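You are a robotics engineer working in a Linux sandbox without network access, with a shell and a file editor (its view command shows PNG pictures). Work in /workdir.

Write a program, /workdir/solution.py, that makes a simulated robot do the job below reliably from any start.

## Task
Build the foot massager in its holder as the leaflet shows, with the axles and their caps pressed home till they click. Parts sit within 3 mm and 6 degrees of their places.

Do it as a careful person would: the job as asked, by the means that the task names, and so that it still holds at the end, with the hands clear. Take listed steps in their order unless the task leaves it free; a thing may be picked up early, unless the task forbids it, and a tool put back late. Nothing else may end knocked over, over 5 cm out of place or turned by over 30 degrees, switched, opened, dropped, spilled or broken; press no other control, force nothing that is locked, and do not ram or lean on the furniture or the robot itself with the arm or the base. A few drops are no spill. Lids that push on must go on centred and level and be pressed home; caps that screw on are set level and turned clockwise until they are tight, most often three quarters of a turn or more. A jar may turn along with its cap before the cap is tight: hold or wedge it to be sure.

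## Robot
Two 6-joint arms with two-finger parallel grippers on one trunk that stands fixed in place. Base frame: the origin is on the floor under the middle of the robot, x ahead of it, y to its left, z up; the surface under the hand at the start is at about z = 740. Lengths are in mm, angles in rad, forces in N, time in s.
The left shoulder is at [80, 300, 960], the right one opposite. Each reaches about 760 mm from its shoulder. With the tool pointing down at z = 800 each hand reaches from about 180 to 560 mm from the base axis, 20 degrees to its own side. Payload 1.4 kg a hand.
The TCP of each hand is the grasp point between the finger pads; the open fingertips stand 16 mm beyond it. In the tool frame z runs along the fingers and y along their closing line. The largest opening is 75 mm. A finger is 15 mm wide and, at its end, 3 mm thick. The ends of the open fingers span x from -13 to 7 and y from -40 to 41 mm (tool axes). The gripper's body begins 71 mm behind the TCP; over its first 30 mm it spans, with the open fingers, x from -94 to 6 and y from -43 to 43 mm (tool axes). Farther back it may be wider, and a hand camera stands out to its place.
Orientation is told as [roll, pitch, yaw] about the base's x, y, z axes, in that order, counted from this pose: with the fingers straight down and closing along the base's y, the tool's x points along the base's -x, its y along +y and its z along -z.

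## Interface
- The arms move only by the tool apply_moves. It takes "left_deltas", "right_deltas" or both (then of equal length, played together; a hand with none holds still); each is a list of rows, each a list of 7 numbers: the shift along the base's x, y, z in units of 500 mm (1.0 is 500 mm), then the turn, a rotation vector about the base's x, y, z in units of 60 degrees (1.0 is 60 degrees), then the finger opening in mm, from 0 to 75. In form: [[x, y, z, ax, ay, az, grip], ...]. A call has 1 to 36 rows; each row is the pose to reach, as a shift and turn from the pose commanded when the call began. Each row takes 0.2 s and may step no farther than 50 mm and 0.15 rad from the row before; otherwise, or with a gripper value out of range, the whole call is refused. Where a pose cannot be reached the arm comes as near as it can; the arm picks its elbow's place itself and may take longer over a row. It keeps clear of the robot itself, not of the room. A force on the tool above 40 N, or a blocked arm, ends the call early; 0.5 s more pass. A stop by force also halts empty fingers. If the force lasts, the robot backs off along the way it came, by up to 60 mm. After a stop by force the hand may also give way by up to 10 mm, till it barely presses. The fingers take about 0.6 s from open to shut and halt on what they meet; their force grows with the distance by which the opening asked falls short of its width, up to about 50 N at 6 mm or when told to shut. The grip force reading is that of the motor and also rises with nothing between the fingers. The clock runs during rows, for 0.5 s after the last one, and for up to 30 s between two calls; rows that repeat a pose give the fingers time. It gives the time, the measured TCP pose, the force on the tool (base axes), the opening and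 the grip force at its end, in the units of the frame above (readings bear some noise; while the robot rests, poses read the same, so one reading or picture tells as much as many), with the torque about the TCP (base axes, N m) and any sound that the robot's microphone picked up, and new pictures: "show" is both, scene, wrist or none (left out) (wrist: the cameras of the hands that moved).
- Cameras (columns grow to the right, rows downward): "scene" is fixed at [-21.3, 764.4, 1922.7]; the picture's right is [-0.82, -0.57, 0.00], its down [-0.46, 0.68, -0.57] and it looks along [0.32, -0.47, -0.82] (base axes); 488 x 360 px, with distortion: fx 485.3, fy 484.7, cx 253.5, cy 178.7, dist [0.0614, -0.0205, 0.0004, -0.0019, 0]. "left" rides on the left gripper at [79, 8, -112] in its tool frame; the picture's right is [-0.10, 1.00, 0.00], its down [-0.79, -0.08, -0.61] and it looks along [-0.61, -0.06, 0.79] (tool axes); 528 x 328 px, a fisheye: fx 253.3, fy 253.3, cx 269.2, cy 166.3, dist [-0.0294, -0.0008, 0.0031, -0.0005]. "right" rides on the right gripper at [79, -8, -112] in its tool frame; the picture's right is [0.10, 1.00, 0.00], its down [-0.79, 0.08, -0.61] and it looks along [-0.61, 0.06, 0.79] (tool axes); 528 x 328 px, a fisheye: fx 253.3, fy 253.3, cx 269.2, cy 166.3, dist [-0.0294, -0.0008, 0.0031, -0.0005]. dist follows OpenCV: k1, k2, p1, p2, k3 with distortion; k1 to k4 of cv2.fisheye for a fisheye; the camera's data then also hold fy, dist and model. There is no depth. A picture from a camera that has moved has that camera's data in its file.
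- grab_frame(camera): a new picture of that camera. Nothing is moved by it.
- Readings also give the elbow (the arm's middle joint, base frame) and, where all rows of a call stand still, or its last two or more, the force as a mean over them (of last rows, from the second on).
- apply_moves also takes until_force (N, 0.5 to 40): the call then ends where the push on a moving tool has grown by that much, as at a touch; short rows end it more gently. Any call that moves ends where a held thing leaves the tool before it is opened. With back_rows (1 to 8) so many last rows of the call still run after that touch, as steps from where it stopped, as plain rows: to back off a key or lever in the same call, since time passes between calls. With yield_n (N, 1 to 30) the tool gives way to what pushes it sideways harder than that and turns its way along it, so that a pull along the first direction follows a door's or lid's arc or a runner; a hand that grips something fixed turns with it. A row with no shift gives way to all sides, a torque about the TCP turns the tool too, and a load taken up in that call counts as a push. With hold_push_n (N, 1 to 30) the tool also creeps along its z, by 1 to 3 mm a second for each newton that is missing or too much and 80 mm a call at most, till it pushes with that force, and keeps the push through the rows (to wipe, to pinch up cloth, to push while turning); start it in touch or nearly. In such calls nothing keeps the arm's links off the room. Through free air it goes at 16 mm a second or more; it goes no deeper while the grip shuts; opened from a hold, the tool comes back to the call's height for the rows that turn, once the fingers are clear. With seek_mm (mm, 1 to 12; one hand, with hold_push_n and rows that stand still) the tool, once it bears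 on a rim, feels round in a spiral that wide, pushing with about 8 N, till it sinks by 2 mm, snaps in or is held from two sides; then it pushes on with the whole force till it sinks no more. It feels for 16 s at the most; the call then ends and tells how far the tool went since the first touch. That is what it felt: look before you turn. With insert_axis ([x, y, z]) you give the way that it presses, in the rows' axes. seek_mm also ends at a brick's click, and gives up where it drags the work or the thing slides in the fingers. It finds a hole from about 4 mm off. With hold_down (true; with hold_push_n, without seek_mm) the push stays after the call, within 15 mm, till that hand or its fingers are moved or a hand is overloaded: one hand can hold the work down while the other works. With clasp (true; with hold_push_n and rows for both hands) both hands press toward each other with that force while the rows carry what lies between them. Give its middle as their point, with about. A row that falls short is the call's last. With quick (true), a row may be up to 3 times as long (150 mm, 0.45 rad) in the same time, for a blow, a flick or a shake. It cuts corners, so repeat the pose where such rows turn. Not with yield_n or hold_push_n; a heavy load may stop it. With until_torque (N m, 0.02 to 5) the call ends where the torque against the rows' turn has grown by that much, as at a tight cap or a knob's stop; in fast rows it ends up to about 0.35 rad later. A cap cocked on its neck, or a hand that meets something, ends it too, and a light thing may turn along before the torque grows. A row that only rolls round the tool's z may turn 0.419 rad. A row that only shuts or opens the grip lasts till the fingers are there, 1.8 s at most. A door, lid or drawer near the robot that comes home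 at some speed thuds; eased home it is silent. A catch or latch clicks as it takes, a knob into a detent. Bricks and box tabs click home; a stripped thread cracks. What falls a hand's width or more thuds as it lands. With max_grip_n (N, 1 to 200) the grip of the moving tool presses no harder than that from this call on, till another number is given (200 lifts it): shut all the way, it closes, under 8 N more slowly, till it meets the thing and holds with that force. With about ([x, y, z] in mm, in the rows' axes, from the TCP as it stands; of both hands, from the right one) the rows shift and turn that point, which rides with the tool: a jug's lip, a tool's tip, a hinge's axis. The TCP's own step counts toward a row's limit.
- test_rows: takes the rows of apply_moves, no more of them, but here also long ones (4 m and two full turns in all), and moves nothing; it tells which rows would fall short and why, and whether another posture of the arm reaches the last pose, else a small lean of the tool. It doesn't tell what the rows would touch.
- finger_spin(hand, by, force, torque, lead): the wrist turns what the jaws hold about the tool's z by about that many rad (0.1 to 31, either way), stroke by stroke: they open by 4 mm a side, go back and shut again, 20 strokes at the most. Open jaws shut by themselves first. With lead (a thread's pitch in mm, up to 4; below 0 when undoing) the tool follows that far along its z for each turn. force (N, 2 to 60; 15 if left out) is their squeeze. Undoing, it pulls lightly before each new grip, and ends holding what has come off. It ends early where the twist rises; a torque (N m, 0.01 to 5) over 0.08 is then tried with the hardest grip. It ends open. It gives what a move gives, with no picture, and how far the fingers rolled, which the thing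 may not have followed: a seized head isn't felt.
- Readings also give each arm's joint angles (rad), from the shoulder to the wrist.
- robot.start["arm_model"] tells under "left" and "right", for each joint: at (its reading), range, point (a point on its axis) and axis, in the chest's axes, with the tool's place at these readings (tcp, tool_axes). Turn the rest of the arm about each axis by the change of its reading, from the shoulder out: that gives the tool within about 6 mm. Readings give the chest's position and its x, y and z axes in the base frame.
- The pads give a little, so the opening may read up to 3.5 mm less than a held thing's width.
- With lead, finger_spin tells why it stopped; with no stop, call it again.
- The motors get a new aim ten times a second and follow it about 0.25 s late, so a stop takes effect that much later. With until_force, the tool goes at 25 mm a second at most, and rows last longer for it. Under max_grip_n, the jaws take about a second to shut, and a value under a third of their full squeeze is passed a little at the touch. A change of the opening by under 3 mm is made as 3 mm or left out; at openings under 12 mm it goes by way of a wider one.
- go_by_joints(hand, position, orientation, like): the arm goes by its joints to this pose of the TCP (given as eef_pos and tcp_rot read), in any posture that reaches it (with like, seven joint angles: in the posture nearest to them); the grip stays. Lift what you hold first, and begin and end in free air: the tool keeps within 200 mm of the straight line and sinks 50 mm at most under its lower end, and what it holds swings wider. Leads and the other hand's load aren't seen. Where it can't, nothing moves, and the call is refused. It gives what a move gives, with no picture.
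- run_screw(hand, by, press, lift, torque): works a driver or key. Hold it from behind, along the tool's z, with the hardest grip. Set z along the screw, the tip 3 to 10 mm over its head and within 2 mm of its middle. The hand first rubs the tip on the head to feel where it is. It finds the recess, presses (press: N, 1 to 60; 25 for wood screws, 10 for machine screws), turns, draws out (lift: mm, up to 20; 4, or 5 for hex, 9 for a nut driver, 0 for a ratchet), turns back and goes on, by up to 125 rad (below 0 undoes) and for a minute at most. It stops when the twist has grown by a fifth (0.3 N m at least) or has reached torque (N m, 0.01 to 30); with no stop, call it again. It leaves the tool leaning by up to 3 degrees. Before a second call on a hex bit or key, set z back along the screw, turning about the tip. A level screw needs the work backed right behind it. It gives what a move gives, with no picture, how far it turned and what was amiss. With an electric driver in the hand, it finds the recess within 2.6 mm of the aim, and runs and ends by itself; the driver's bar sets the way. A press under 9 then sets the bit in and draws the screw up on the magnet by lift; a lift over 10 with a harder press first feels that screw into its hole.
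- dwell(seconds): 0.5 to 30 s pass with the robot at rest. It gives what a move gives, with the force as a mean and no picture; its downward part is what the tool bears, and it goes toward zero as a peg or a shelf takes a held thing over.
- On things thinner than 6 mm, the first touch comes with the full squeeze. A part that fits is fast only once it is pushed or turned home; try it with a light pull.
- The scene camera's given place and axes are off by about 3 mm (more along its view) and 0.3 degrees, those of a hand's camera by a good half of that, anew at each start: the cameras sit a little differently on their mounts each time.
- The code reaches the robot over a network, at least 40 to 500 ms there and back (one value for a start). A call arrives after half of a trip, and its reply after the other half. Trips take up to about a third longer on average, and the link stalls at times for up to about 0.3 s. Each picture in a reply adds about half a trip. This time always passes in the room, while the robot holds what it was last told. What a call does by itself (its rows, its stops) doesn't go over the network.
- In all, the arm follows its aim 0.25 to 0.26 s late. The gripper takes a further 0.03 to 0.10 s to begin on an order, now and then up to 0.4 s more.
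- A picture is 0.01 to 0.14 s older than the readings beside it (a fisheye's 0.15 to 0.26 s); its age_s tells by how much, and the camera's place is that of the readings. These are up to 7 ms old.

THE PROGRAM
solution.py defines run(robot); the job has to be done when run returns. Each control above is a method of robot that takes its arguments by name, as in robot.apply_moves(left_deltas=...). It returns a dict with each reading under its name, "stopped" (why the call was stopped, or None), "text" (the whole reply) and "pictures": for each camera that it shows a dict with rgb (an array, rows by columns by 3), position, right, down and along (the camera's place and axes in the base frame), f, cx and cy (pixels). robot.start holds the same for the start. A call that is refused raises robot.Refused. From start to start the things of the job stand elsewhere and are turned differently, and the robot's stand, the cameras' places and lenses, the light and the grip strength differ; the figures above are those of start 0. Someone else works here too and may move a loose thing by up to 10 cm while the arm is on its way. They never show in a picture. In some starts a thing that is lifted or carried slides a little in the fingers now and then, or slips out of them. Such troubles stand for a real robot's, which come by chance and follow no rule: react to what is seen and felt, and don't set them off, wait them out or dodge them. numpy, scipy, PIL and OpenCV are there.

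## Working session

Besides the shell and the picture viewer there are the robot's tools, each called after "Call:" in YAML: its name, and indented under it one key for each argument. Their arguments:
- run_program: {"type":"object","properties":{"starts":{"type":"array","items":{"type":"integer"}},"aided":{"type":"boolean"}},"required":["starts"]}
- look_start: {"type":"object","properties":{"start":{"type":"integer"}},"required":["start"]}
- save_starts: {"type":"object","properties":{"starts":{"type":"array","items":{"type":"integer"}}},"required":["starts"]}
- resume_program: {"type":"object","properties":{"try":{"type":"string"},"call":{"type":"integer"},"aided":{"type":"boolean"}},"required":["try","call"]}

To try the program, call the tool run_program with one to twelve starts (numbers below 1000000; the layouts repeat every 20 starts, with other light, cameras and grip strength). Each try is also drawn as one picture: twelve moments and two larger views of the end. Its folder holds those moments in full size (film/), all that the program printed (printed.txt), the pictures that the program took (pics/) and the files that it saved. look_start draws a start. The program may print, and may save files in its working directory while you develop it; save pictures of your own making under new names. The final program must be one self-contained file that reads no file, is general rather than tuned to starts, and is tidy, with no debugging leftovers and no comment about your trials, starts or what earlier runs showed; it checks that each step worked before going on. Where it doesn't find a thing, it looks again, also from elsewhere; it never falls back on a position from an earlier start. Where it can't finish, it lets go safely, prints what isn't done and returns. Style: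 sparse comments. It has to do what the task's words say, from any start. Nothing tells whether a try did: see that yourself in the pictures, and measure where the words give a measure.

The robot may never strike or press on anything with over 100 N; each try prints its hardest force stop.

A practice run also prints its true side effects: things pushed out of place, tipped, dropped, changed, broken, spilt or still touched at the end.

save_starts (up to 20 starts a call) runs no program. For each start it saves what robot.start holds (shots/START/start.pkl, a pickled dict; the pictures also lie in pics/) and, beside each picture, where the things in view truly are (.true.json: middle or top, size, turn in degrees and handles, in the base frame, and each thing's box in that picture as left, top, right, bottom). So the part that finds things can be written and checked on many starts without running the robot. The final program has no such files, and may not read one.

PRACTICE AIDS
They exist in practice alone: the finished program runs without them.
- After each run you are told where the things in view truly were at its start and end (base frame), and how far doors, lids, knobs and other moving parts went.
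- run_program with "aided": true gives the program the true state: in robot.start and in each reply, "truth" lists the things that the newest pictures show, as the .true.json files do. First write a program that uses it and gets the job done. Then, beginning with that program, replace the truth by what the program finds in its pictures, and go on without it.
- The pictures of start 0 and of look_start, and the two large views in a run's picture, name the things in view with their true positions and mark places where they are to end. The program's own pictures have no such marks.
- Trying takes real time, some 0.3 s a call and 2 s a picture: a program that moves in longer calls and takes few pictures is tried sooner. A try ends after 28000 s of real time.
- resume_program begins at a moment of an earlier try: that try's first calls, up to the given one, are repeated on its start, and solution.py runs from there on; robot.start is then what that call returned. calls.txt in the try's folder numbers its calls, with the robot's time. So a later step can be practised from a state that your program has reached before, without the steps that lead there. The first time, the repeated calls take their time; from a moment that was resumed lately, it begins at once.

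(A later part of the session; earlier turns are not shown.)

```bash
cd /workdir; ls; wc -l src/*.py; cat build.py dev.py exp4.py
```

```text
an1.py
an10.py
an11.py
an12.py
an13.py
an14.py
an15.py
an2.py
an3.py
an4.py
an5.py
an6.py
an6b.py
an7.py
an8.py
an9.py
build.py
cam.py
crop.py
dbg.py
dev.py
diag.py
diag2.py
dry.py
exp1.py
exp2.py
exp3.py
exp4.py
exp5.py
exp6.py
exp7.py
exp8.py
fit0.py
hand0.py
kin.py
lg.py
lib.py
maps.py
mont.py
mv.py
pics
probe_base.py
rect.py
runs
shots
snaps.py
solution.py
src
start0
t1.py
t2.py
t3.py
t4.py
t5.py
t6.py
t7.py
tr.py
v
  110 src/10_geometry.py
   93 src/20_shapes.py
  136 src/30_camera.py
   91 src/40_kinematics.py
  378 src/50_map.py
  138 src/60_arm.py
  247 src/70_rig.py
  224 src/80_plan.py
  374 src/90_job.py
 1791 total
import glob,sys,base64,zlib
def source(upto='99'):
    return '\n\n\n'.join(open(f).read().strip('\n') for f in sorted(glob.glob('/workdir/src/*.py')) if f.split('/')[-1][:2]<=upto)+'\n'
if __name__=='__main__':
    s=source()
    for extra in sys.argv[1:]:
        if extra.endswith('.pkl'): s+='\n\nimport base64,zlib,io\nSTATE=io.BytesIO(zlib.decompress(base64.b64decode(%r)))\n'%base64.b64encode(zlib.compress(open(extra,'rb').read()))
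        else: s+='\n\n'+open(extra).read()
    open('/workdir/solution.py','w').write(s)
    compile(s,'solution.py','exec')
    open('/workdir/lib.py','w').write(source())
    print(len(s.split('\n')),'lines')
# ---- development aids (never part of the final program)
import pickle, time
np.set_printoptions(precision=2, suppress=True, linewidth=200)
_out = open('log.txt', 'w', buffering=1)
def log(*a): print(*a, file=_out)
def overlay(M, view, k=2):
    M.stage(view)
    im = cv2.resize(np.clip(view.rgb[..., ::-1], 0, 255).astype(np.uint8), None, fx=k, fy=k, interpolation=cv2.INTER_CUBIC)
    for t in view.things:
        c = (0, 255, 0) if t.kind in (RIBBED, END) else (255, 255, 0) if t.kind in (KNOBBED, RAIL) else (255, 0, 255)
        if t.clash > .15: c = (0, 0, 255)
        for h in t.hulls() + [carry(t.frame, h) for h in t.kind.holes]:
            p = view.project(outline(h, view.eye, 0.005)[0])
            for a in np.rint(((p + .5) * k - .5) * 8).astype(np.int32)[::2]: cv2.circle(im, tuple(map(int, a)), 4, c, -1, cv2.LINE_AA, 3)
    return im
class Spy:
    def __init__(s, robot):
        s.r, s.start, s.Refused, s.n, s.last = robot, robot.start, robot.Refused, 0, robot.start
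    def __getattr__(s, name):
        def call(**kw):
            o = getattr(s.r, name)(**kw); s.n += 1
            if name != 'grab_frame': s.last = o
            if 'truth' in o: s.truth = o['truth']
            extra = [l for l in o['text'].split('\n') if l and not l.startswith(('left_', 'right_', 'clock', 'chest', 'left joints', 'right joints', 'stops so'))] if name != 'grab_frame' else []
            extra += [k for k in o if not k.startswith(('left', 'right', 'clock', 'chest', 'text', 'stopped', 'pictures', 'truth', 'heard', 'stops so'))] if name != 'grab_frame' else []
            if extra or o.get('stopped'): log('   #%d' % s.n, extra)
            return o
        return call
_measure = Rig.measure
def measure(self, *mounts):
    t0 = time.process_time()
    before = [m.frame.copy() for m in mounts]
    views = _measure(self, *mounts)
    for v, b in zip(views, before):
        name = getattr(v.mount, 'side', 'scene')
        cv2.imwrite('o%03d_%s.jpg' % (self.robot.n, name), overlay(self.map, v), [cv2.IMWRITE_JPEG_QUALITY, 85])
        g = gap(v.mount.frame, b); load = getattr(v.mount, 'load', None)
        log('  look #%d %s moved %s %.2fdeg sup %s %s %.1fs' % (self.robot.n, name, g[:3].round(1), np.degrees(norm(g[3:])),
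              ''.join('%d' % min(9, t.support * 10) for t in v.things), '' if not load else 'load %s %s %.2f' % (load.local[:3, 3].round(1), (load.local[:3, 2] * 57).round(1), load.support), time.process_time() - t0))
    return views
Rig.measure = measure
_look = Rig.look
def look(self, mount):
    old = set(self.map.things)
    views = _look(self, mount)
    text = ''.join(' +%s%s' % (t.kind.name[:3], t.place[:2].round()) for t in self.map.things if t not in old) + ''.join(' -%s%s' % (t.kind.name[:3], t.place[:2].round()) for t in old if t not in self.map.things)
    if text: log('  MAP #%d' % self.robot.n, text if len(text) < 200 else len(self.map.things))
    return views
Rig.look = look

_settle = Rig.settle
def settle(self, arm, goal, point, slack, *more):
    n = self.robot.n; miss = lambda: (lever(arm.frame[:3, :3] @ point) @ gap(goal, arm.frame)) * [1, 1, 1, 57, 57, 57]
    m0 = miss(); ok = _settle(self, arm, goal, point, slack, *more)
    log('  settle #%d' % self.robot.n, ok, self.robot.n - n, 'calls', m0.round(1), '->', miss().round(1))
    return ok
Rig.settle = settle

_send = Rig.send
TRACE = []
def send(self, arm, aims, *a, **kw):
    q0, a0 = arm.q.copy(), arm.aim.copy()
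    try: return _send(self, arm, aims, *a, **kw)
    finally:
        print(self.robot.n, arm.side, len(aims), 'daim', ((arm.aim - a0) * 1000).round(1), 'dq', ((arm.q - q0) * 1000).round(1), 'lag', ((arm.aim - arm.q) * 1000).round(), 'F', arm.force, 'tau', tau(self, arm), 'q', arm.q, file=_moves)
_moves = open('moves.txt', 'w', buffering=1)
Rig.send = send

def tau(job, arm):
    o = job.robot.last
    return -arm.jacobian(arm.q).T @ np.r_[np.array(o.get(arm.side + '_mean force', o[arm.side + '_force'])) / 1000, o[arm.side + '_moment']]

T0 = time.time()
KINDS = dict(RIBBED=RIBBED, KNOBBED=KNOBBED, END=END, RAIL=RAIL, CAP=CAP, AXLE=AXLE, HOLDER=HOLDER, STAND=STAND, LEAFLET=LEAFLET)
def checkpoint(job):
    log('CHECKPOINT', job.robot.n, 'clock', job.robot.last['clock'], 'wall %.0f cpu %.0f' % (time.time() - T0, time.process_time()))
    def enc(o):
        if isinstance(o, Kind): return ('kind', [k for k, v in KINDS.items() if v is o][0])
        if isinstance(o, Spy): return ('robot',)
        if type(o).__name__ in ('Job', 'Map', 'Arm', 'Thing', 'Seat', 'Planner'):
            if id(o) not in table: table[id(o)] = None; table[id(o)] = (type(o).__name__, {k: enc(v) for k, v in vars(o).items()})
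            return ('obj', id(o))
        if isinstance(o, list): return ('list', [enc(v) for v in o])
        return ('raw', o)
    table = {}; root = enc(job)
    pickle.dump((root, table, job.robot.n), open('state%04d.pkl' % job.robot.n, 'wb'))
def restore(path, robot):
    root, table, n = pickle.load(open(path, 'rb') if isinstance(path, str) else path)
    objs = {k: object.__new__(globals()[c]) for k, (c, _) in table.items()}
    def dec(e): return KINDS[e[1]] if e[0] == 'kind' else robot if e[0] == 'robot' else objs[e[1]] if e[0] == 'obj' else [dec(v) for v in e[1]] if e[0] == 'list' else e[1]
    for k, (c, v) in table.items(): vars(objs[k]).update({a: dec(b) for a, b in v.items()})
    if robot: robot.n = n
    return dec(root)

def wrap(cls, name, after=None, before=None):
    inner = getattr(cls, name)
    def outer(self, *a, **kw):
        if before: before(self, *a)
        out = inner(self, *a, **kw)
        if after: after(self, out, *a)
        return out
    setattr(cls, name, outer)
wrap(Job, 'advance', before=lambda j, seat: checkpoint(j))
wrap(Job, 'set_aside', before=lambda j, part: (checkpoint(j), log('ASIDE', part.kind.name, part.place.round())))
wrap(Job, 'take', lambda j, o, arm, *a: log('  width', arm.width, 'in hand', arm.load.local[:3, 3], arm.load.local[:3, 2], round(arm.load.support, 2)))
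wrap(Planner, 'fetch', lambda p, o, parts, seat, *a: log('PLAN #%d' % p.rig.robot.n, seat, o[0].side, o[1].place.round(), o[2][:3, 2]))
wrap(Planner, 'deliver', lambda p, o, arm, *a: o[0] == 'fit' or log('RELAY', o[0], o[0] == 'leave' and (o[1] @ arm.load.local)[:3, 3].round()))
wrap(Planner, 'meeting', lambda p, o, arm, *a: log('MEET', o[0][:3, 3].round(), o[0][:3, 2], o[1][:3, 3].round(), o[1][:3, 2]))
wrap(Job, 'survey', lambda j, o: log('SURVEY #%d' % j.robot.n, {f: len(j.map.of(f)) for f in [*STOCK, 'leaflet']}, sum(t.kind is RIBBED for t in j.map.things)))
Job.offset = lambda j, arm, seat: carry(inverse(j.mouth(seat)), arm.load.place)
wrap(Job, 'dip', lambda j, o, arm, seat, *a: log('  dipped #%d' % j.robot.n, j.offset(arm, seat).round(1), 'F', arm.force))
wrap(Planner, 'take_over', lambda p, o, part: log('TAKEOVER', o[1].side, o[0][:3, 2]))
wrap(Job, 'press', lambda j, o, arm, seat: log('  pressed #%d' % j.robot.n, o, arm.might(arm.q[None]), j.offset(arm, seat).round(1), lean(arm.load.frame).round(1), 'F', arm.force))
wrap(Job, 'inspect', lambda j, o, step: [log('  seated', (s.part.local[:3, 3] - s.local[:3, 3]).round(1), (s.part.local[:3, 2] * 57).round(1), round(s.part.support, 2), round(s.part.clash, 2)) for s in step])
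_print = print
def print(*a, **kw):
    if 'file' not in kw: _print('SAY', *a, file=_out)
    _print(*a, **kw)
PULSES = open('pulses.txt', 'w', buffering=1)
def _pulse(arm, o, step): arm.lastpulse = (arm.q.copy(), arm.aim - arm.q, o[1] - arm.q)
wrap(Arm, 'pulse', _pulse)
wrap(Arm, 'learn', before=lambda arm, step, went: _print(arm.sign, *np.r_[np.concatenate(arm.lastpulse), step, went, arm.drag(arm.q), arm.weight(arm.q)].round(5), file=PULSES))
SHADE = open('shade.txt', 'w', buffering=1)
def _judge(M, o, view, thing):
    if thing.kind.family in SHADES and not thing.parent and (M.bare(view, thing, 2.5) or 0) < 0.15 and unit(view.eye - thing.place)[2] > 0.6:
        points, outward = outline(thing.hulls()[0], view.eye, 2.0 / view.focal[0])
        top = thing.hulls()[0].mean(0); top[2] = 2 * top[2] - TABLE
        inner, outer = view.project(top + (points - top) * [0.55, 0.55, 0]), view.project(points + 12 * outward)
        clear = (view.pick(view.blue | ~view.valid, inner, 1) == 0) & (view.pick(view.robot, inner) == 0) & (view.pick(view.crowd, inner) == 1)
        cl = view.pick(view.blue, outer) > 0
        if clear.sum() > 5 and cl.sum() > 5:
            own = [np.percentile(view.pick(view.rgb[..., k], inner)[clear], 60) for k in range(3)]
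            cloth = [np.percentile(view.pick(view.rgb[..., k], outer)[cl], 70) for k in range(3)]
            _print(id(thing), thing.kind.family, getattr(view.mount, 'side', 'scene'), *thing.place[:2].round(), round(norm(view.eye - thing.place)), *np.round(own + cloth), *np.median(view.rgb[view.blue], 0).round(), file=SHADE)
wrap(Map, 'judge', _judge)
def run(robot):
    import traceback
    job = Job(Spy(robot))
    try: job.build(); print('DONE')
    except Exception as e:
        log(traceback.format_exc()); print('FAILED', e)
    log('END wall %.0f cpu %.0f' % (time.time() - T0, time.process_time()))
```

```bash
cd /workdir; cat src/10_geometry.py src/20_shapes.py src/30_camera.py src/40_kinematics.py
```

```text
"""Builds the foot massager: axles, rollers, rail, rollers, end board and caps, as the leaflet shows."""
import contextlib
import functools
import itertools

import cv2
import numpy as np
from scipy.spatial.distance import cdist
from scipy.spatial.transform import Rotation

TABLE = 740.0
UP = np.array([0.0, 0.0, 1.0])
DOWN = np.diag([-1.0, 1.0, -1.0])


class Trouble(Exception):
    """A step did not work."""


class Blocked(Trouble):
    """An arm finds no free way."""


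def norm(v):
    return np.linalg.norm(v, axis=-1)


def unit(v):
    return v / (norm(v)[..., None] + 1e-12)


def turn(axis, angle):
    c, s = np.cos(angle), np.sin(angle)
    rot = np.zeros(np.shape(angle) + (3, 3))
    i, j = (axis + 1) % 3, (axis + 2) % 3
    rot[..., axis, axis] = 1
    rot[..., i, i] = rot[..., j, j] = c
    rot[..., j, i], rot[..., i, j] = s, -s
    return rot


def spin(vector):
    return Rotation.from_rotvec(vector).as_matrix()


def pose(place, rot=np.eye(3)):
    place = np.asarray(place, float)
    out = np.zeros(np.broadcast_shapes(place.shape[:-1], rot.shape[:-2]) + (4, 4))
    out[..., :3, :3], out[..., :3, 3], out[..., 3, 3] = rot, place, 1
    return out


def inverse(frame):
    return np.linalg.inv(frame)


def carry(frame, points):
    return np.asarray(points, float) @ np.swapaxes(frame[..., :3, :3], -1, -2) + (
        frame[..., None, :3, 3] if frame.ndim > 2 else frame[:3, 3])


def bump(frame, step):
    """The frame shifted by step[:3] and turned about its own origin by step[3:]."""
    step = np.asarray(step, float)
    return pose(frame[..., :3, 3] + step[..., :3], spin(step[..., 3:]) @ frame[..., :3, :3])


def shifted(frame, shift):
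    return pose(frame[..., :3, 3] + shift, frame[..., :3, :3])


def gap(frame, other):
    """The step that bumps other onto frame."""
    rot = frame[..., :3, :3] @ np.swapaxes(other[..., :3, :3], -1, -2)
    return np.concatenate([frame[..., :3, 3] - other[..., :3, 3], Rotation.from_matrix(rot).as_rotvec()], -1)


def standing(x, y, yaw=0.0, z=TABLE):
    return pose(np.stack(np.broadcast_arrays(x, y, z), -1), turn(2, yaw))


def heading(frame):
    return np.arctan2(frame[..., 1, 0], frame[..., 0, 0])


def lean(frame):
    return np.degrees(np.arccos(np.clip(frame[..., 2, 2], -1, 1)))


def tool(yaw, tilt):
    """Fingers leaning from straight down toward the heading yaw by tilt, their closing line level."""
    return turn(2, yaw) @ turn(1, -np.radians(tilt)) @ DOWN


def grid(*axes):
    return np.array(list(itertools.product(*axes)), float)


def lathe(profile, n=32):
    a = np.arange(n) * 2 * np.pi / n
    return np.vstack([np.c_[r * np.cos(a), r * np.sin(a), np.full(n, z)] for r, z in profile])


def slab(length, width, bottom, top, corner):
    a = np.concatenate([np.linspace(0.001, 1.57, 5) + k * np.pi / 2 for k in range(4)])
    way = np.c_[np.cos(a), np.sin(a)]
    rim = np.sign(way) * [length / 2 - corner, width / 2 - corner] + corner * way
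    return np.vstack([np.c_[rim, np.full(len(rim), z)] for z in (bottom, top)])


# Each kind has its origin in the middle of its underside. A block is (half length, half width, corner, bottom, top).
PITCH, STAND_PITCH = 46.0, 48.0
BASE_TOP, AXLE_LENGTH, AXLE_DEPTH = 23.7, 224.0, 14.0
LEAFLET_SLOPE = pose([0, 0, 0], turn(1, -np.radians(61)))


class Kind:
    def __init__(self, name, family, hulls, block, holes=(), colour="wood"):
        self.name, self.family, self.hulls, self.block, self.colour = name, family, hulls, block, colour
        self.holes = [lathe([(radius, z)]) + [x, 0, 0] for x, z, radius in holes]
        self.height = block[4]


def three_holes(z, radius):
    return [(k * PITCH, z, radius) for k in (-1, 0, 1)]


RIBBED = Kind("ribbed roller", "roller", [lathe([(15.5, 0.6), (18.9, 3.8), (18.9, 38.0), (15.5, 41.6)])],
              (19, 19, 19, 0, 42), [(0, 40.5, 5.5)])
KNOBBED = Kind("knobbed roller", "roller", [lathe([(15.3, 0.4), (18.0, 5.0), (18.0, 37.0), (15.3, 41.6)])],
               (19, 19, 19, 0, 42), [(0, 40.7, 5.5)])
END = Kind("end board", "board", [slab(150.3, 50.2, 0, 17.8, 8)], (75, 25, 8, 0, 18), three_holes(17.7, 5.3))
RAIL = Kind("middle rail", "board", [slab(150.3, 50.2, 0, 13.8, 8)], (75, 25, 8, 0, 14), three_holes(13.8, 5.2))
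CAP = Kind("cap", "cap", [lathe([(10.5, 0), (10.9, 0.6), (10.9, 10), (10.3, 12.3), (8.8, 14), (5, 15.8)])],
           (11, 11, 11, 0, 16), colour="red")
AXLE = Kind("axle", "axle", [lathe([(3.3, 0), (5, 2), (5, AXLE_LENGTH - 2), (3.3, AXLE_LENGTH)])],
            (5, 5, 5, 0, AXLE_LENGTH))
HOLDER = Kind("holder", "holder", [slab(209.1, 94.8, 0, 5.6, 0.5), slab(150, 50, 6, BASE_TOP, 8)],
              (105, 48, 1, 0, 24), three_holes(BASE_TOP, 5.1))
STAND = Kind("axle stand", "stand", [slab(149.5, 79.8, 0, 39.7, 2)], (75, 40, 1, 0, 40))
LEAFLET = Kind("leaflet", "leaflet", [grid((1, 298.5), (-211, 211), (0,))], (300, 213, 1, -60, 2), colour="white")
STOCK, SURPLUS = {"holder": 1, "stand": 1, "board": 2, "roller": 12, "cap": 3, "axle": 3}, 3
ANY_WAY = standing(0, 0, np.radians(np.arange(0, 180, 5)), 0)
UPRIGHT = [(HOLDER, standing(0, 0, np.radians([86, 90, 94]), 0)), (STAND, ANY_WAY), (END, ANY_WAY),
           (RIBBED, ANY_WAY[:1]), (CAP, ANY_WAY[:1])]
FITTINGS = (HOLDER, STAND)
SHADES = {"roller": (KNOBBED, RIBBED), "board": (RAIL, END)}

# The robot's shelf, trunk and shoulders.
FIXTURES = [(pose([40, 0, 800]), (124, 444, 1, 0, 58)), (pose([0, 0, 800]), (45, 45, 45, 0, 900)),
            (pose([60, 300, 800]), (62, 62, 62, 0, 215)), (pose([60, -300, 800]), (62, 62, 62, 0, 215))]


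def shelved(eye, rays):
    """Whether the rays from eye meet the robot's shelf."""
    ends = [(corner - eye) / (rays + 1e-9) for corner in ([-84, -444, 800], [166, 444, 860])]
    return np.minimum(*ends).max(-1).clip(0) < np.maximum(*ends).min(-1)


def hand_hulls(opening):
    """Fingers and gripper body in the tool frame."""
    hulls = [grid((-94, 8), (-46, 46), (-101, -66))]
    for side in (-1, 1):
        tip, waist, root = (grid((x, 7), (side * opening / 2, side * (opening / 2 + thick)), depths)
                            for x, thick, depths in ((-9, 3, (16,)), (-25, 8, (-12,)), (-92, 30, (-56, -68))))
        hulls += [np.vstack([tip, waist]), np.vstack([waist, root])]
    return hulls


@functools.lru_cache(None)
def hand_balls(opening, sign):
    """Spheres (x, y, z, radius) that cover the hand in the tool frame."""
    balls = []
    for z, far, radius in ((13.5, -9, 2.5), (9, -11, 2.5), (4, -14, 3), (-2, -18, 3.5), (-9, -23, 4.5), (-18, -33, 6),
                           (-29, -48, 8), (-42, -66, 11), (-56, -90, 14)):
        for x in np.linspace(far + radius, 7 - radius, int((7 - far) / radius / 1.5)):
            balls += [(x, side * (opening / 2 + radius), z, radius) for side in (-1, 1)]
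    balls += [(x, y, -80, 15) for x in np.linspace(-81, -7, 6) for y in np.linspace(-32, 32, 5)]
    balls += [(-72, y, -105, 22) for y in (-20, 0, 20)] + [(-44, 0, z, 33) for z in (-105, -130, -155, -180)]
    balls += [(x, -8 * sign, -123, 8) for x in range(-5, 80, 12)] + [(87, -8 * sign, -122, 18)]
    return np.array(balls)


def kind_balls(kind):
    half, width, _, bottom, top = kind.block
    if kind.family == "board":
        points, radius = grid(np.linspace(-66, 66, 12), np.linspace(-16, 16, 4), (top / 2,)), 9
    else:
        radius = min(width, top / 2)
        points = grid((0,), (0,), np.linspace(radius, top - radius, int(top / radius / 1.5)))
        if kind is CAP:
            points = lathe([(4, 7)], 6)
    return np.c_[points, np.full(len(points), radius)]


def block_distance(points, block):
    half, width, corner, bottom, top = block
    flat = np.abs(points[..., :2]) - [half - corner, width - corner]
    side = norm(np.maximum(flat, 0)) + np.minimum(flat.max(-1), 0) - corner
    over = np.abs(points[..., 2] - (top + bottom) / 2) - (top - bottom) / 2
    return np.hypot(np.maximum(side, 0), np.maximum(over, 0)) + np.minimum(np.maximum(side, over), 0)


def outline(hull, eye, spacing):
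    """Points along the contour of a convex body seen from eye, and the outward directions there."""
    rays = hull - eye
    along = unit(rays.mean(0))
    u = unit(np.cross(along, [0.3, 0.5, 0.81]))
    flat = rays @ np.c_[u, np.cross(along, u)] / np.maximum(rays @ along, 1)[:, None]
    order = cv2.convexHull((flat * 1000).astype(np.float32), returnPoints=False)[:, 0]
    order = np.r_[order, order[0]]
    way = np.r_[0, np.cumsum(norm(np.diff(unit(rays[order]), axis=0)))]
    marks = np.linspace(0, way[-1], max(10, int(way[-1] / spacing)), endpoint=False)

    def at(s):
        return np.stack([np.interp(s % way[-1], way, hull[order, k]) for k in range(3)], 1)

    points = at(marks)
    outward = unit(np.cross(at(marks + 0.003) - at(marks - 0.003), points - eye))
    return points, outward * np.sign(np.sum(outward * (points - hull.mean(0))))


class View:
    """One picture: its lens, its place on its mount and its pixels sorted by colour."""

    def __init__(self, picture, mount, offset):
        self.mount, self.offset, self.frame = mount, offset, None
        self.focal = np.array([picture["f"], picture.get("fy", picture["f"])])
        self.centre = np.array([picture["cx"], picture["cy"]])
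        self.dist = np.r_[picture.get("dist", []), np.zeros(5)]
        self.fisheye = picture.get("model") == "fisheye"
        rgb = np.asarray(picture["rgb"], np.float32)
        self.shape = rgb.shape[:2]
        cloth = rgb[rgb[..., 2] > rgb[..., 0] + 4]
        cloth = np.median(cloth, 0) if len(cloth) > 2000 else np.array([76.0, 88.0, 101.0])
        balance = np.array([66.0, 86.0, 106.0]) / cloth
        self.rgb = rgb * np.clip(balance / balance[1], [0.78, 1, 1], [1, 1, 1.2]).astype(np.float32)
        self.light = self.rgb.mean(2)
        self.warmth = self.rgb[..., 0] - self.rgb[..., 2]
        red, green, blue = cv2.split(cv2.GaussianBlur(self.rgb, (0, 0), 0.7))
        warm = (red - blue) / (red + blue + 12)
        rows, cols = np.indices(self.shape)
        self.valid = np.hypot(cols - self.centre[0], rows - self.centre[1]) < (262 if self.fisheye else 1e4)
        glare = rgb[..., 0] > 190
        self.blue = (warm < -0.09) & ~glare & self.valid
        self.wood = (warm > 0.11) & self.valid
        self.red = self.wood & (red - green > 0.25 * (red + green + 12))
        self.cloth = np.median(self.light[self.blue]) if self.blue.any() else cloth[1]
        self.white = ~self.blue & (warm < 0.15) & (green > 0.9 * cloth[1]) & self.valid

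    @property
    def eye(self):
        return self.frame[:3, 3]

    def project(self, points):
        v = (points - self.eye) @ self.frame[:3, :3]
        k = self.dist
        if self.fisheye:
            r = np.hypot(v[..., 0], v[..., 1]) + 1e-9
            t = np.minimum(np.arctan2(r, v[..., 2]), 1.6)
            s = t * t
            flat = v[..., :2] * (t * (1 + s * (k[0] + s * (k[1] + s * (k[2] + s * k[3])))) / r)[..., None]
        else:
            x, y = np.moveaxis(np.clip(v[..., :2] / np.maximum(v[..., 2:], 1), -1.2, 1.2), -1, 0)
            s = x * x + y * y
            g = 1 + s * (k[0] + s * (k[1] + s * k[4]))
            flat = np.stack([x * g + 2 * k[2] * x * y + k[3] * (s + 2 * x * x),
                             y * g + 2 * k[3] * x * y + k[2] * (s + 2 * y * y)], -1)
        return flat * self.focal + self.centre

    def rays(self, pixels):
        aim = np.array(pixels, float)
        for _ in range(4):
            flat = (aim - self.centre) / self.focal
            t = norm(flat)[..., None] + 1e-9
            rays = np.concatenate([flat * np.sin(t) / t, np.cos(t)] if self.fisheye else [flat, t / t], -1)
            rays = rays @ self.frame[:3, :3].T
            aim += pixels - self.project(self.eye + 100 * rays)
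        return rays

    def on_plane(self, pixels, z):
        rays = self.rays(pixels)
        return self.eye + rays * (z - self.eye[2]) / np.minimum(rays[..., 2:], -1e-3)

    def shelf(self):
        coarse = np.stack(np.meshgrid(np.arange(3.5, self.shape[1], 8), np.arange(3.5, self.shape[0], 8)), -1)
        hidden = cv2.dilate(shelved(self.eye, self.rays(coarse)).astype(np.uint8), np.ones((2, 2)))
        return cv2.resize(hidden, self.shape[::-1], interpolation=cv2.INTER_NEAREST)

    def pick(self, image, pixels, outside=0):
        col, row = np.moveaxis(np.rint(pixels).astype(int), -1, 0)
        within = (col >= 0) & (row >= 0) & (col < self.shape[1]) & (row < self.shape[0])
        return np.where(within, image[row * within, col * within], outside)

    @staticmethod
    def smooth(image, pixels):
        pixels = pixels.astype(np.float32)
        return cv2.remap(image, pixels[..., 0], pixels[..., 1], cv2.INTER_LINEAR, borderMode=cv2.BORDER_REPLICATE)

    def covers(self, hull):
        middle = hull.mean(0)
        size = norm(hull - middle).max() / norm(middle - self.eye) * self.focal[0] * 1.3
        if unit(middle - self.eye) @ self.frame[:3, 2] < 0.05:
            return False
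        return bool(np.all(np.abs(self.project(middle) - self.centre) < self.centre + size + 20))

    def paint(self, image, hull, value, grow=0):
        rim = np.rint(self.project(outline(hull, self.eye, 0.012)[0]) * 8).astype(np.int32)
        cv2.fillPoly(image, [rim], value, shift=3)
        if grow:
            cv2.polylines(image, [rim], True, value, 2 * grow + 1, shift=3)

    def edges(self, pixels, normals, reach, look):
        """Along each normal, the offset of the best edge of that look, and whether there is one."""
        steps = np.arange(-int(reach) - 3, int(reach) + 3.1, 0.5)
        line = pixels[:, None] + steps[None, :, None] * normals[:, None]
        across = np.c_[-normals[:, 1], normals[:, 0]][:, None]
        light, warmth = (sum(self.smooth(image, line + k * across) for k in (-0.8, 0, 0.8)) / 3
                         for image in (self.light, self.warmth))
        rise = light[:, 7:-3] - light[:, 3:-7]
        fall = warmth[:, 3:-7] - warmth[:, 7:-3]
        inner, outer, steps = line[:, :-10], line[:, 10:], steps[5:-5]
        if look == "hole":
            strength = rise
            fits = (rise > 0.2 * light[:, 10:]) & (self.pick(self.wood, outer) > 0)
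        elif look == "white":
            strength = -rise
            fits = (self.pick(self.white, inner) > 0) & (self.pick(self.blue, outer) > 0)
        else:
            strength = np.hypot(np.maximum(fall, 0), 0.45 * rise)
            own = self.red if look == "red" else self.wood
            fits = (self.pick(own, inner) > 0) & (self.pick(own | ~self.valid, outer, 1) == 0)
        a, b, c = strength[:, :-2], strength[:, 1:-1], strength[:, 2:]
        worth = (fits[:, 1:-1] & (b >= a) & (b >= c) & (b > 6)) * b * np.exp(-0.5 * (steps[1:-1] / reach) ** 2)
        best = np.arange(len(worth)), worth.argmax(1)
        fine = 0.25 * (a[best] - c[best]) / np.minimum(a[best] - 2 * b[best] + c[best], -1e-6)
        return steps[1:-1][best[1]] + np.clip(fine, -0.3, 0.3), worth[best] > 0


JOINT_LOW = np.array([-2.583, -1.536, 0.40, -1.536, 0.035, -2.059])
JOINT_HIGH = np.array([3.019, 2.059, 3.054, 1.536, 3.107, 2.059])
JOINT_STIFFNESS = np.array([80.0, 80.0, 80.0, 10.0, 10.0, 10.0])
UPPER_ARM, FOREARM, WRIST, HAND = 264.0, np.array([245.0, 0, 60]), 74.0, np.array([44.0, 0, 166.3])

# What the motors do not tell: joint zeros, tool place and turn, base place and tilt, sag, and play.
FAULT_MEAN = np.r_[np.zeros(17), 0, 0, 0.010, 0.015, -0.003, -0.001, -0.001, -0.0035, -0.0035, -0.0035]
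FAULT_SPREAD = np.r_[np.full(6, 0.035), np.full(3, 3.0), np.full(3, 0.015), np.full(3, 6.0), 0.015, 0.02,
                     0.002, 0.004, 0.015, 0.015, np.full(6, 0.002)]


class Linkage:
    """The kinematics of one arm, for any number of postures at once."""

    def __init__(self, sign):
        self.sign = sign
        self.base = np.array([60.0, -300.0 * sign, 960.0])
        self.faults = FAULT_MEAN.copy()

    def chain(self, q):
        """The tool pose that the motors read, a point on each joint's axis, and the axes."""
        q, s = np.moveaxis(q, -1, 0), self.sign
        waist = turn(2, s * q[0])
        upper = waist @ turn(1, q[1])
        fore = upper @ turn(1, q[2] - np.pi / 2)
        wrist = fore @ turn(1, q[3] - np.pi / 2)
        hand = wrist @ turn(0, -s * (q[4] - np.pi / 2))
        rot = hand @ turn(2, -s * q[5]) @ DOWN
        links = [0 * waist[..., 0], 20 * waist[..., 0], UPPER_ARM * upper[..., 2], fore @ FOREARM,
                 -WRIST * wrist[..., 2], 0 * waist[..., 0]]
        points = self.base + np.cumsum(np.stack(links, -2), -2)
        axes = [s * waist[..., 2]] + [waist[..., 1]] * 3 + [-s * wrist[..., 0], -s * hand[..., 2]]
        return pose(points[..., 5, :] + rot @ HAND, rot), points, np.stack(axes, -2)

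    def forward(self, q):
        return self.chain(q)[0]

    def jacobian(self, q):
        frame, points, axes = self.chain(q)
        return np.vstack([np.cross(axes, frame[:3, 3] - points).T, axes.T])

    def pushing(self, q, force):
        """What to ask of the soft joints so that the tool, held up at q, bears straight down with this force."""
        frame, points, axes = self.chain(q)
        return q - force * np.cross(axes, frame[..., None, :3, 3] - points)[..., 2] / 1000 / JOINT_STIFFNESS

    def backward(self, frame):
        rot = frame[..., :3, :3]
        w = frame[..., :3, 3] - rot @ HAND - self.base
        waist = np.arctan2(w[..., 1], w[..., 0])
        m = turn(2, -waist) @ rot @ DOWN
        pitch = np.arctan2(m[..., 0, 2], m[..., 2, 2])
        out, high = norm(w[..., :2]) - 20 + WRIST * np.sin(pitch), w[..., 2] + WRIST * np.cos(pitch)
        fore = norm(FOREARM)
        bend = np.arccos(np.clip((out ** 2 + high ** 2 - UPPER_ARM ** 2 - fore ** 2) / (2 * UPPER_ARM * fore), -1, 1))
        shoulder = np.arctan2(out, high) - np.arctan2(fore * np.sin(bend), UPPER_ARM + fore * np.cos(bend))
        elbow = bend + np.arctan2(FOREARM[2], FOREARM[0])
        return np.stack([self.sign * waist, shoulder, elbow, pitch + np.pi - shoulder - elbow,
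                         np.pi / 2 + self.sign * np.arcsin(np.clip(m[..., 1, 2], -1, 1)),
                         -self.sign * np.arctan2(m[..., 1, 0], m[..., 1, 1])], -1)

    def weight(self, q):
        """The torque of the arm's own weight about each joint."""
        frame, points, axes = self.chain(q)
        masses = ((1.3, points[..., 1:3, :].mean(-2), 2), (1.0, points[..., 2:4, :].mean(-2), 3),
                  (0.45, points[..., 3, :], 3), (0.4, points[..., 4, :], 4),
                  (0.75, points[..., 4, :] + 70 * frame[..., :3, 2], 6))
        return sum((np.cross(at[..., None, :] - points, -9.81e-3 * mass * UP) * axes).sum(-1) * (np.arange(6) < joints)
                   for mass, at, joints in masses)

    def truly(self, q, play=0.0, faults=None):
        """Where the tool truly is at these readings; play tells the way that each joint last went."""
        f = self.faults if faults is None else faults
        sag = np.zeros(f.shape[:-1] + (6,))
        sag[..., 1:5] = f[..., 17:21]
        frame = self.forward(q + f[..., :6] + sag * self.weight(q) + f[..., 21:] * play)
        footing = pose(self.base + f[..., 12:15], turn(0, f[..., 15]) @ turn(1, f[..., 16])) @ pose(-self.base)
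        return footing @ frame @ pose(f[..., 6:9], spin(f[..., 9:12]))

    def posture(self, frame, play=0.0):
        """The readings at which the tool truly has this pose."""
        q = aim = self.backward(frame)
        for _ in range(4):
            q = q + aim - self.backward(self.truly(q, play))
        return q

    @staticmethod
    def leeway(q):
        return np.minimum(q - JOINT_LOW, JOINT_HIGH - q).min(-1)
```

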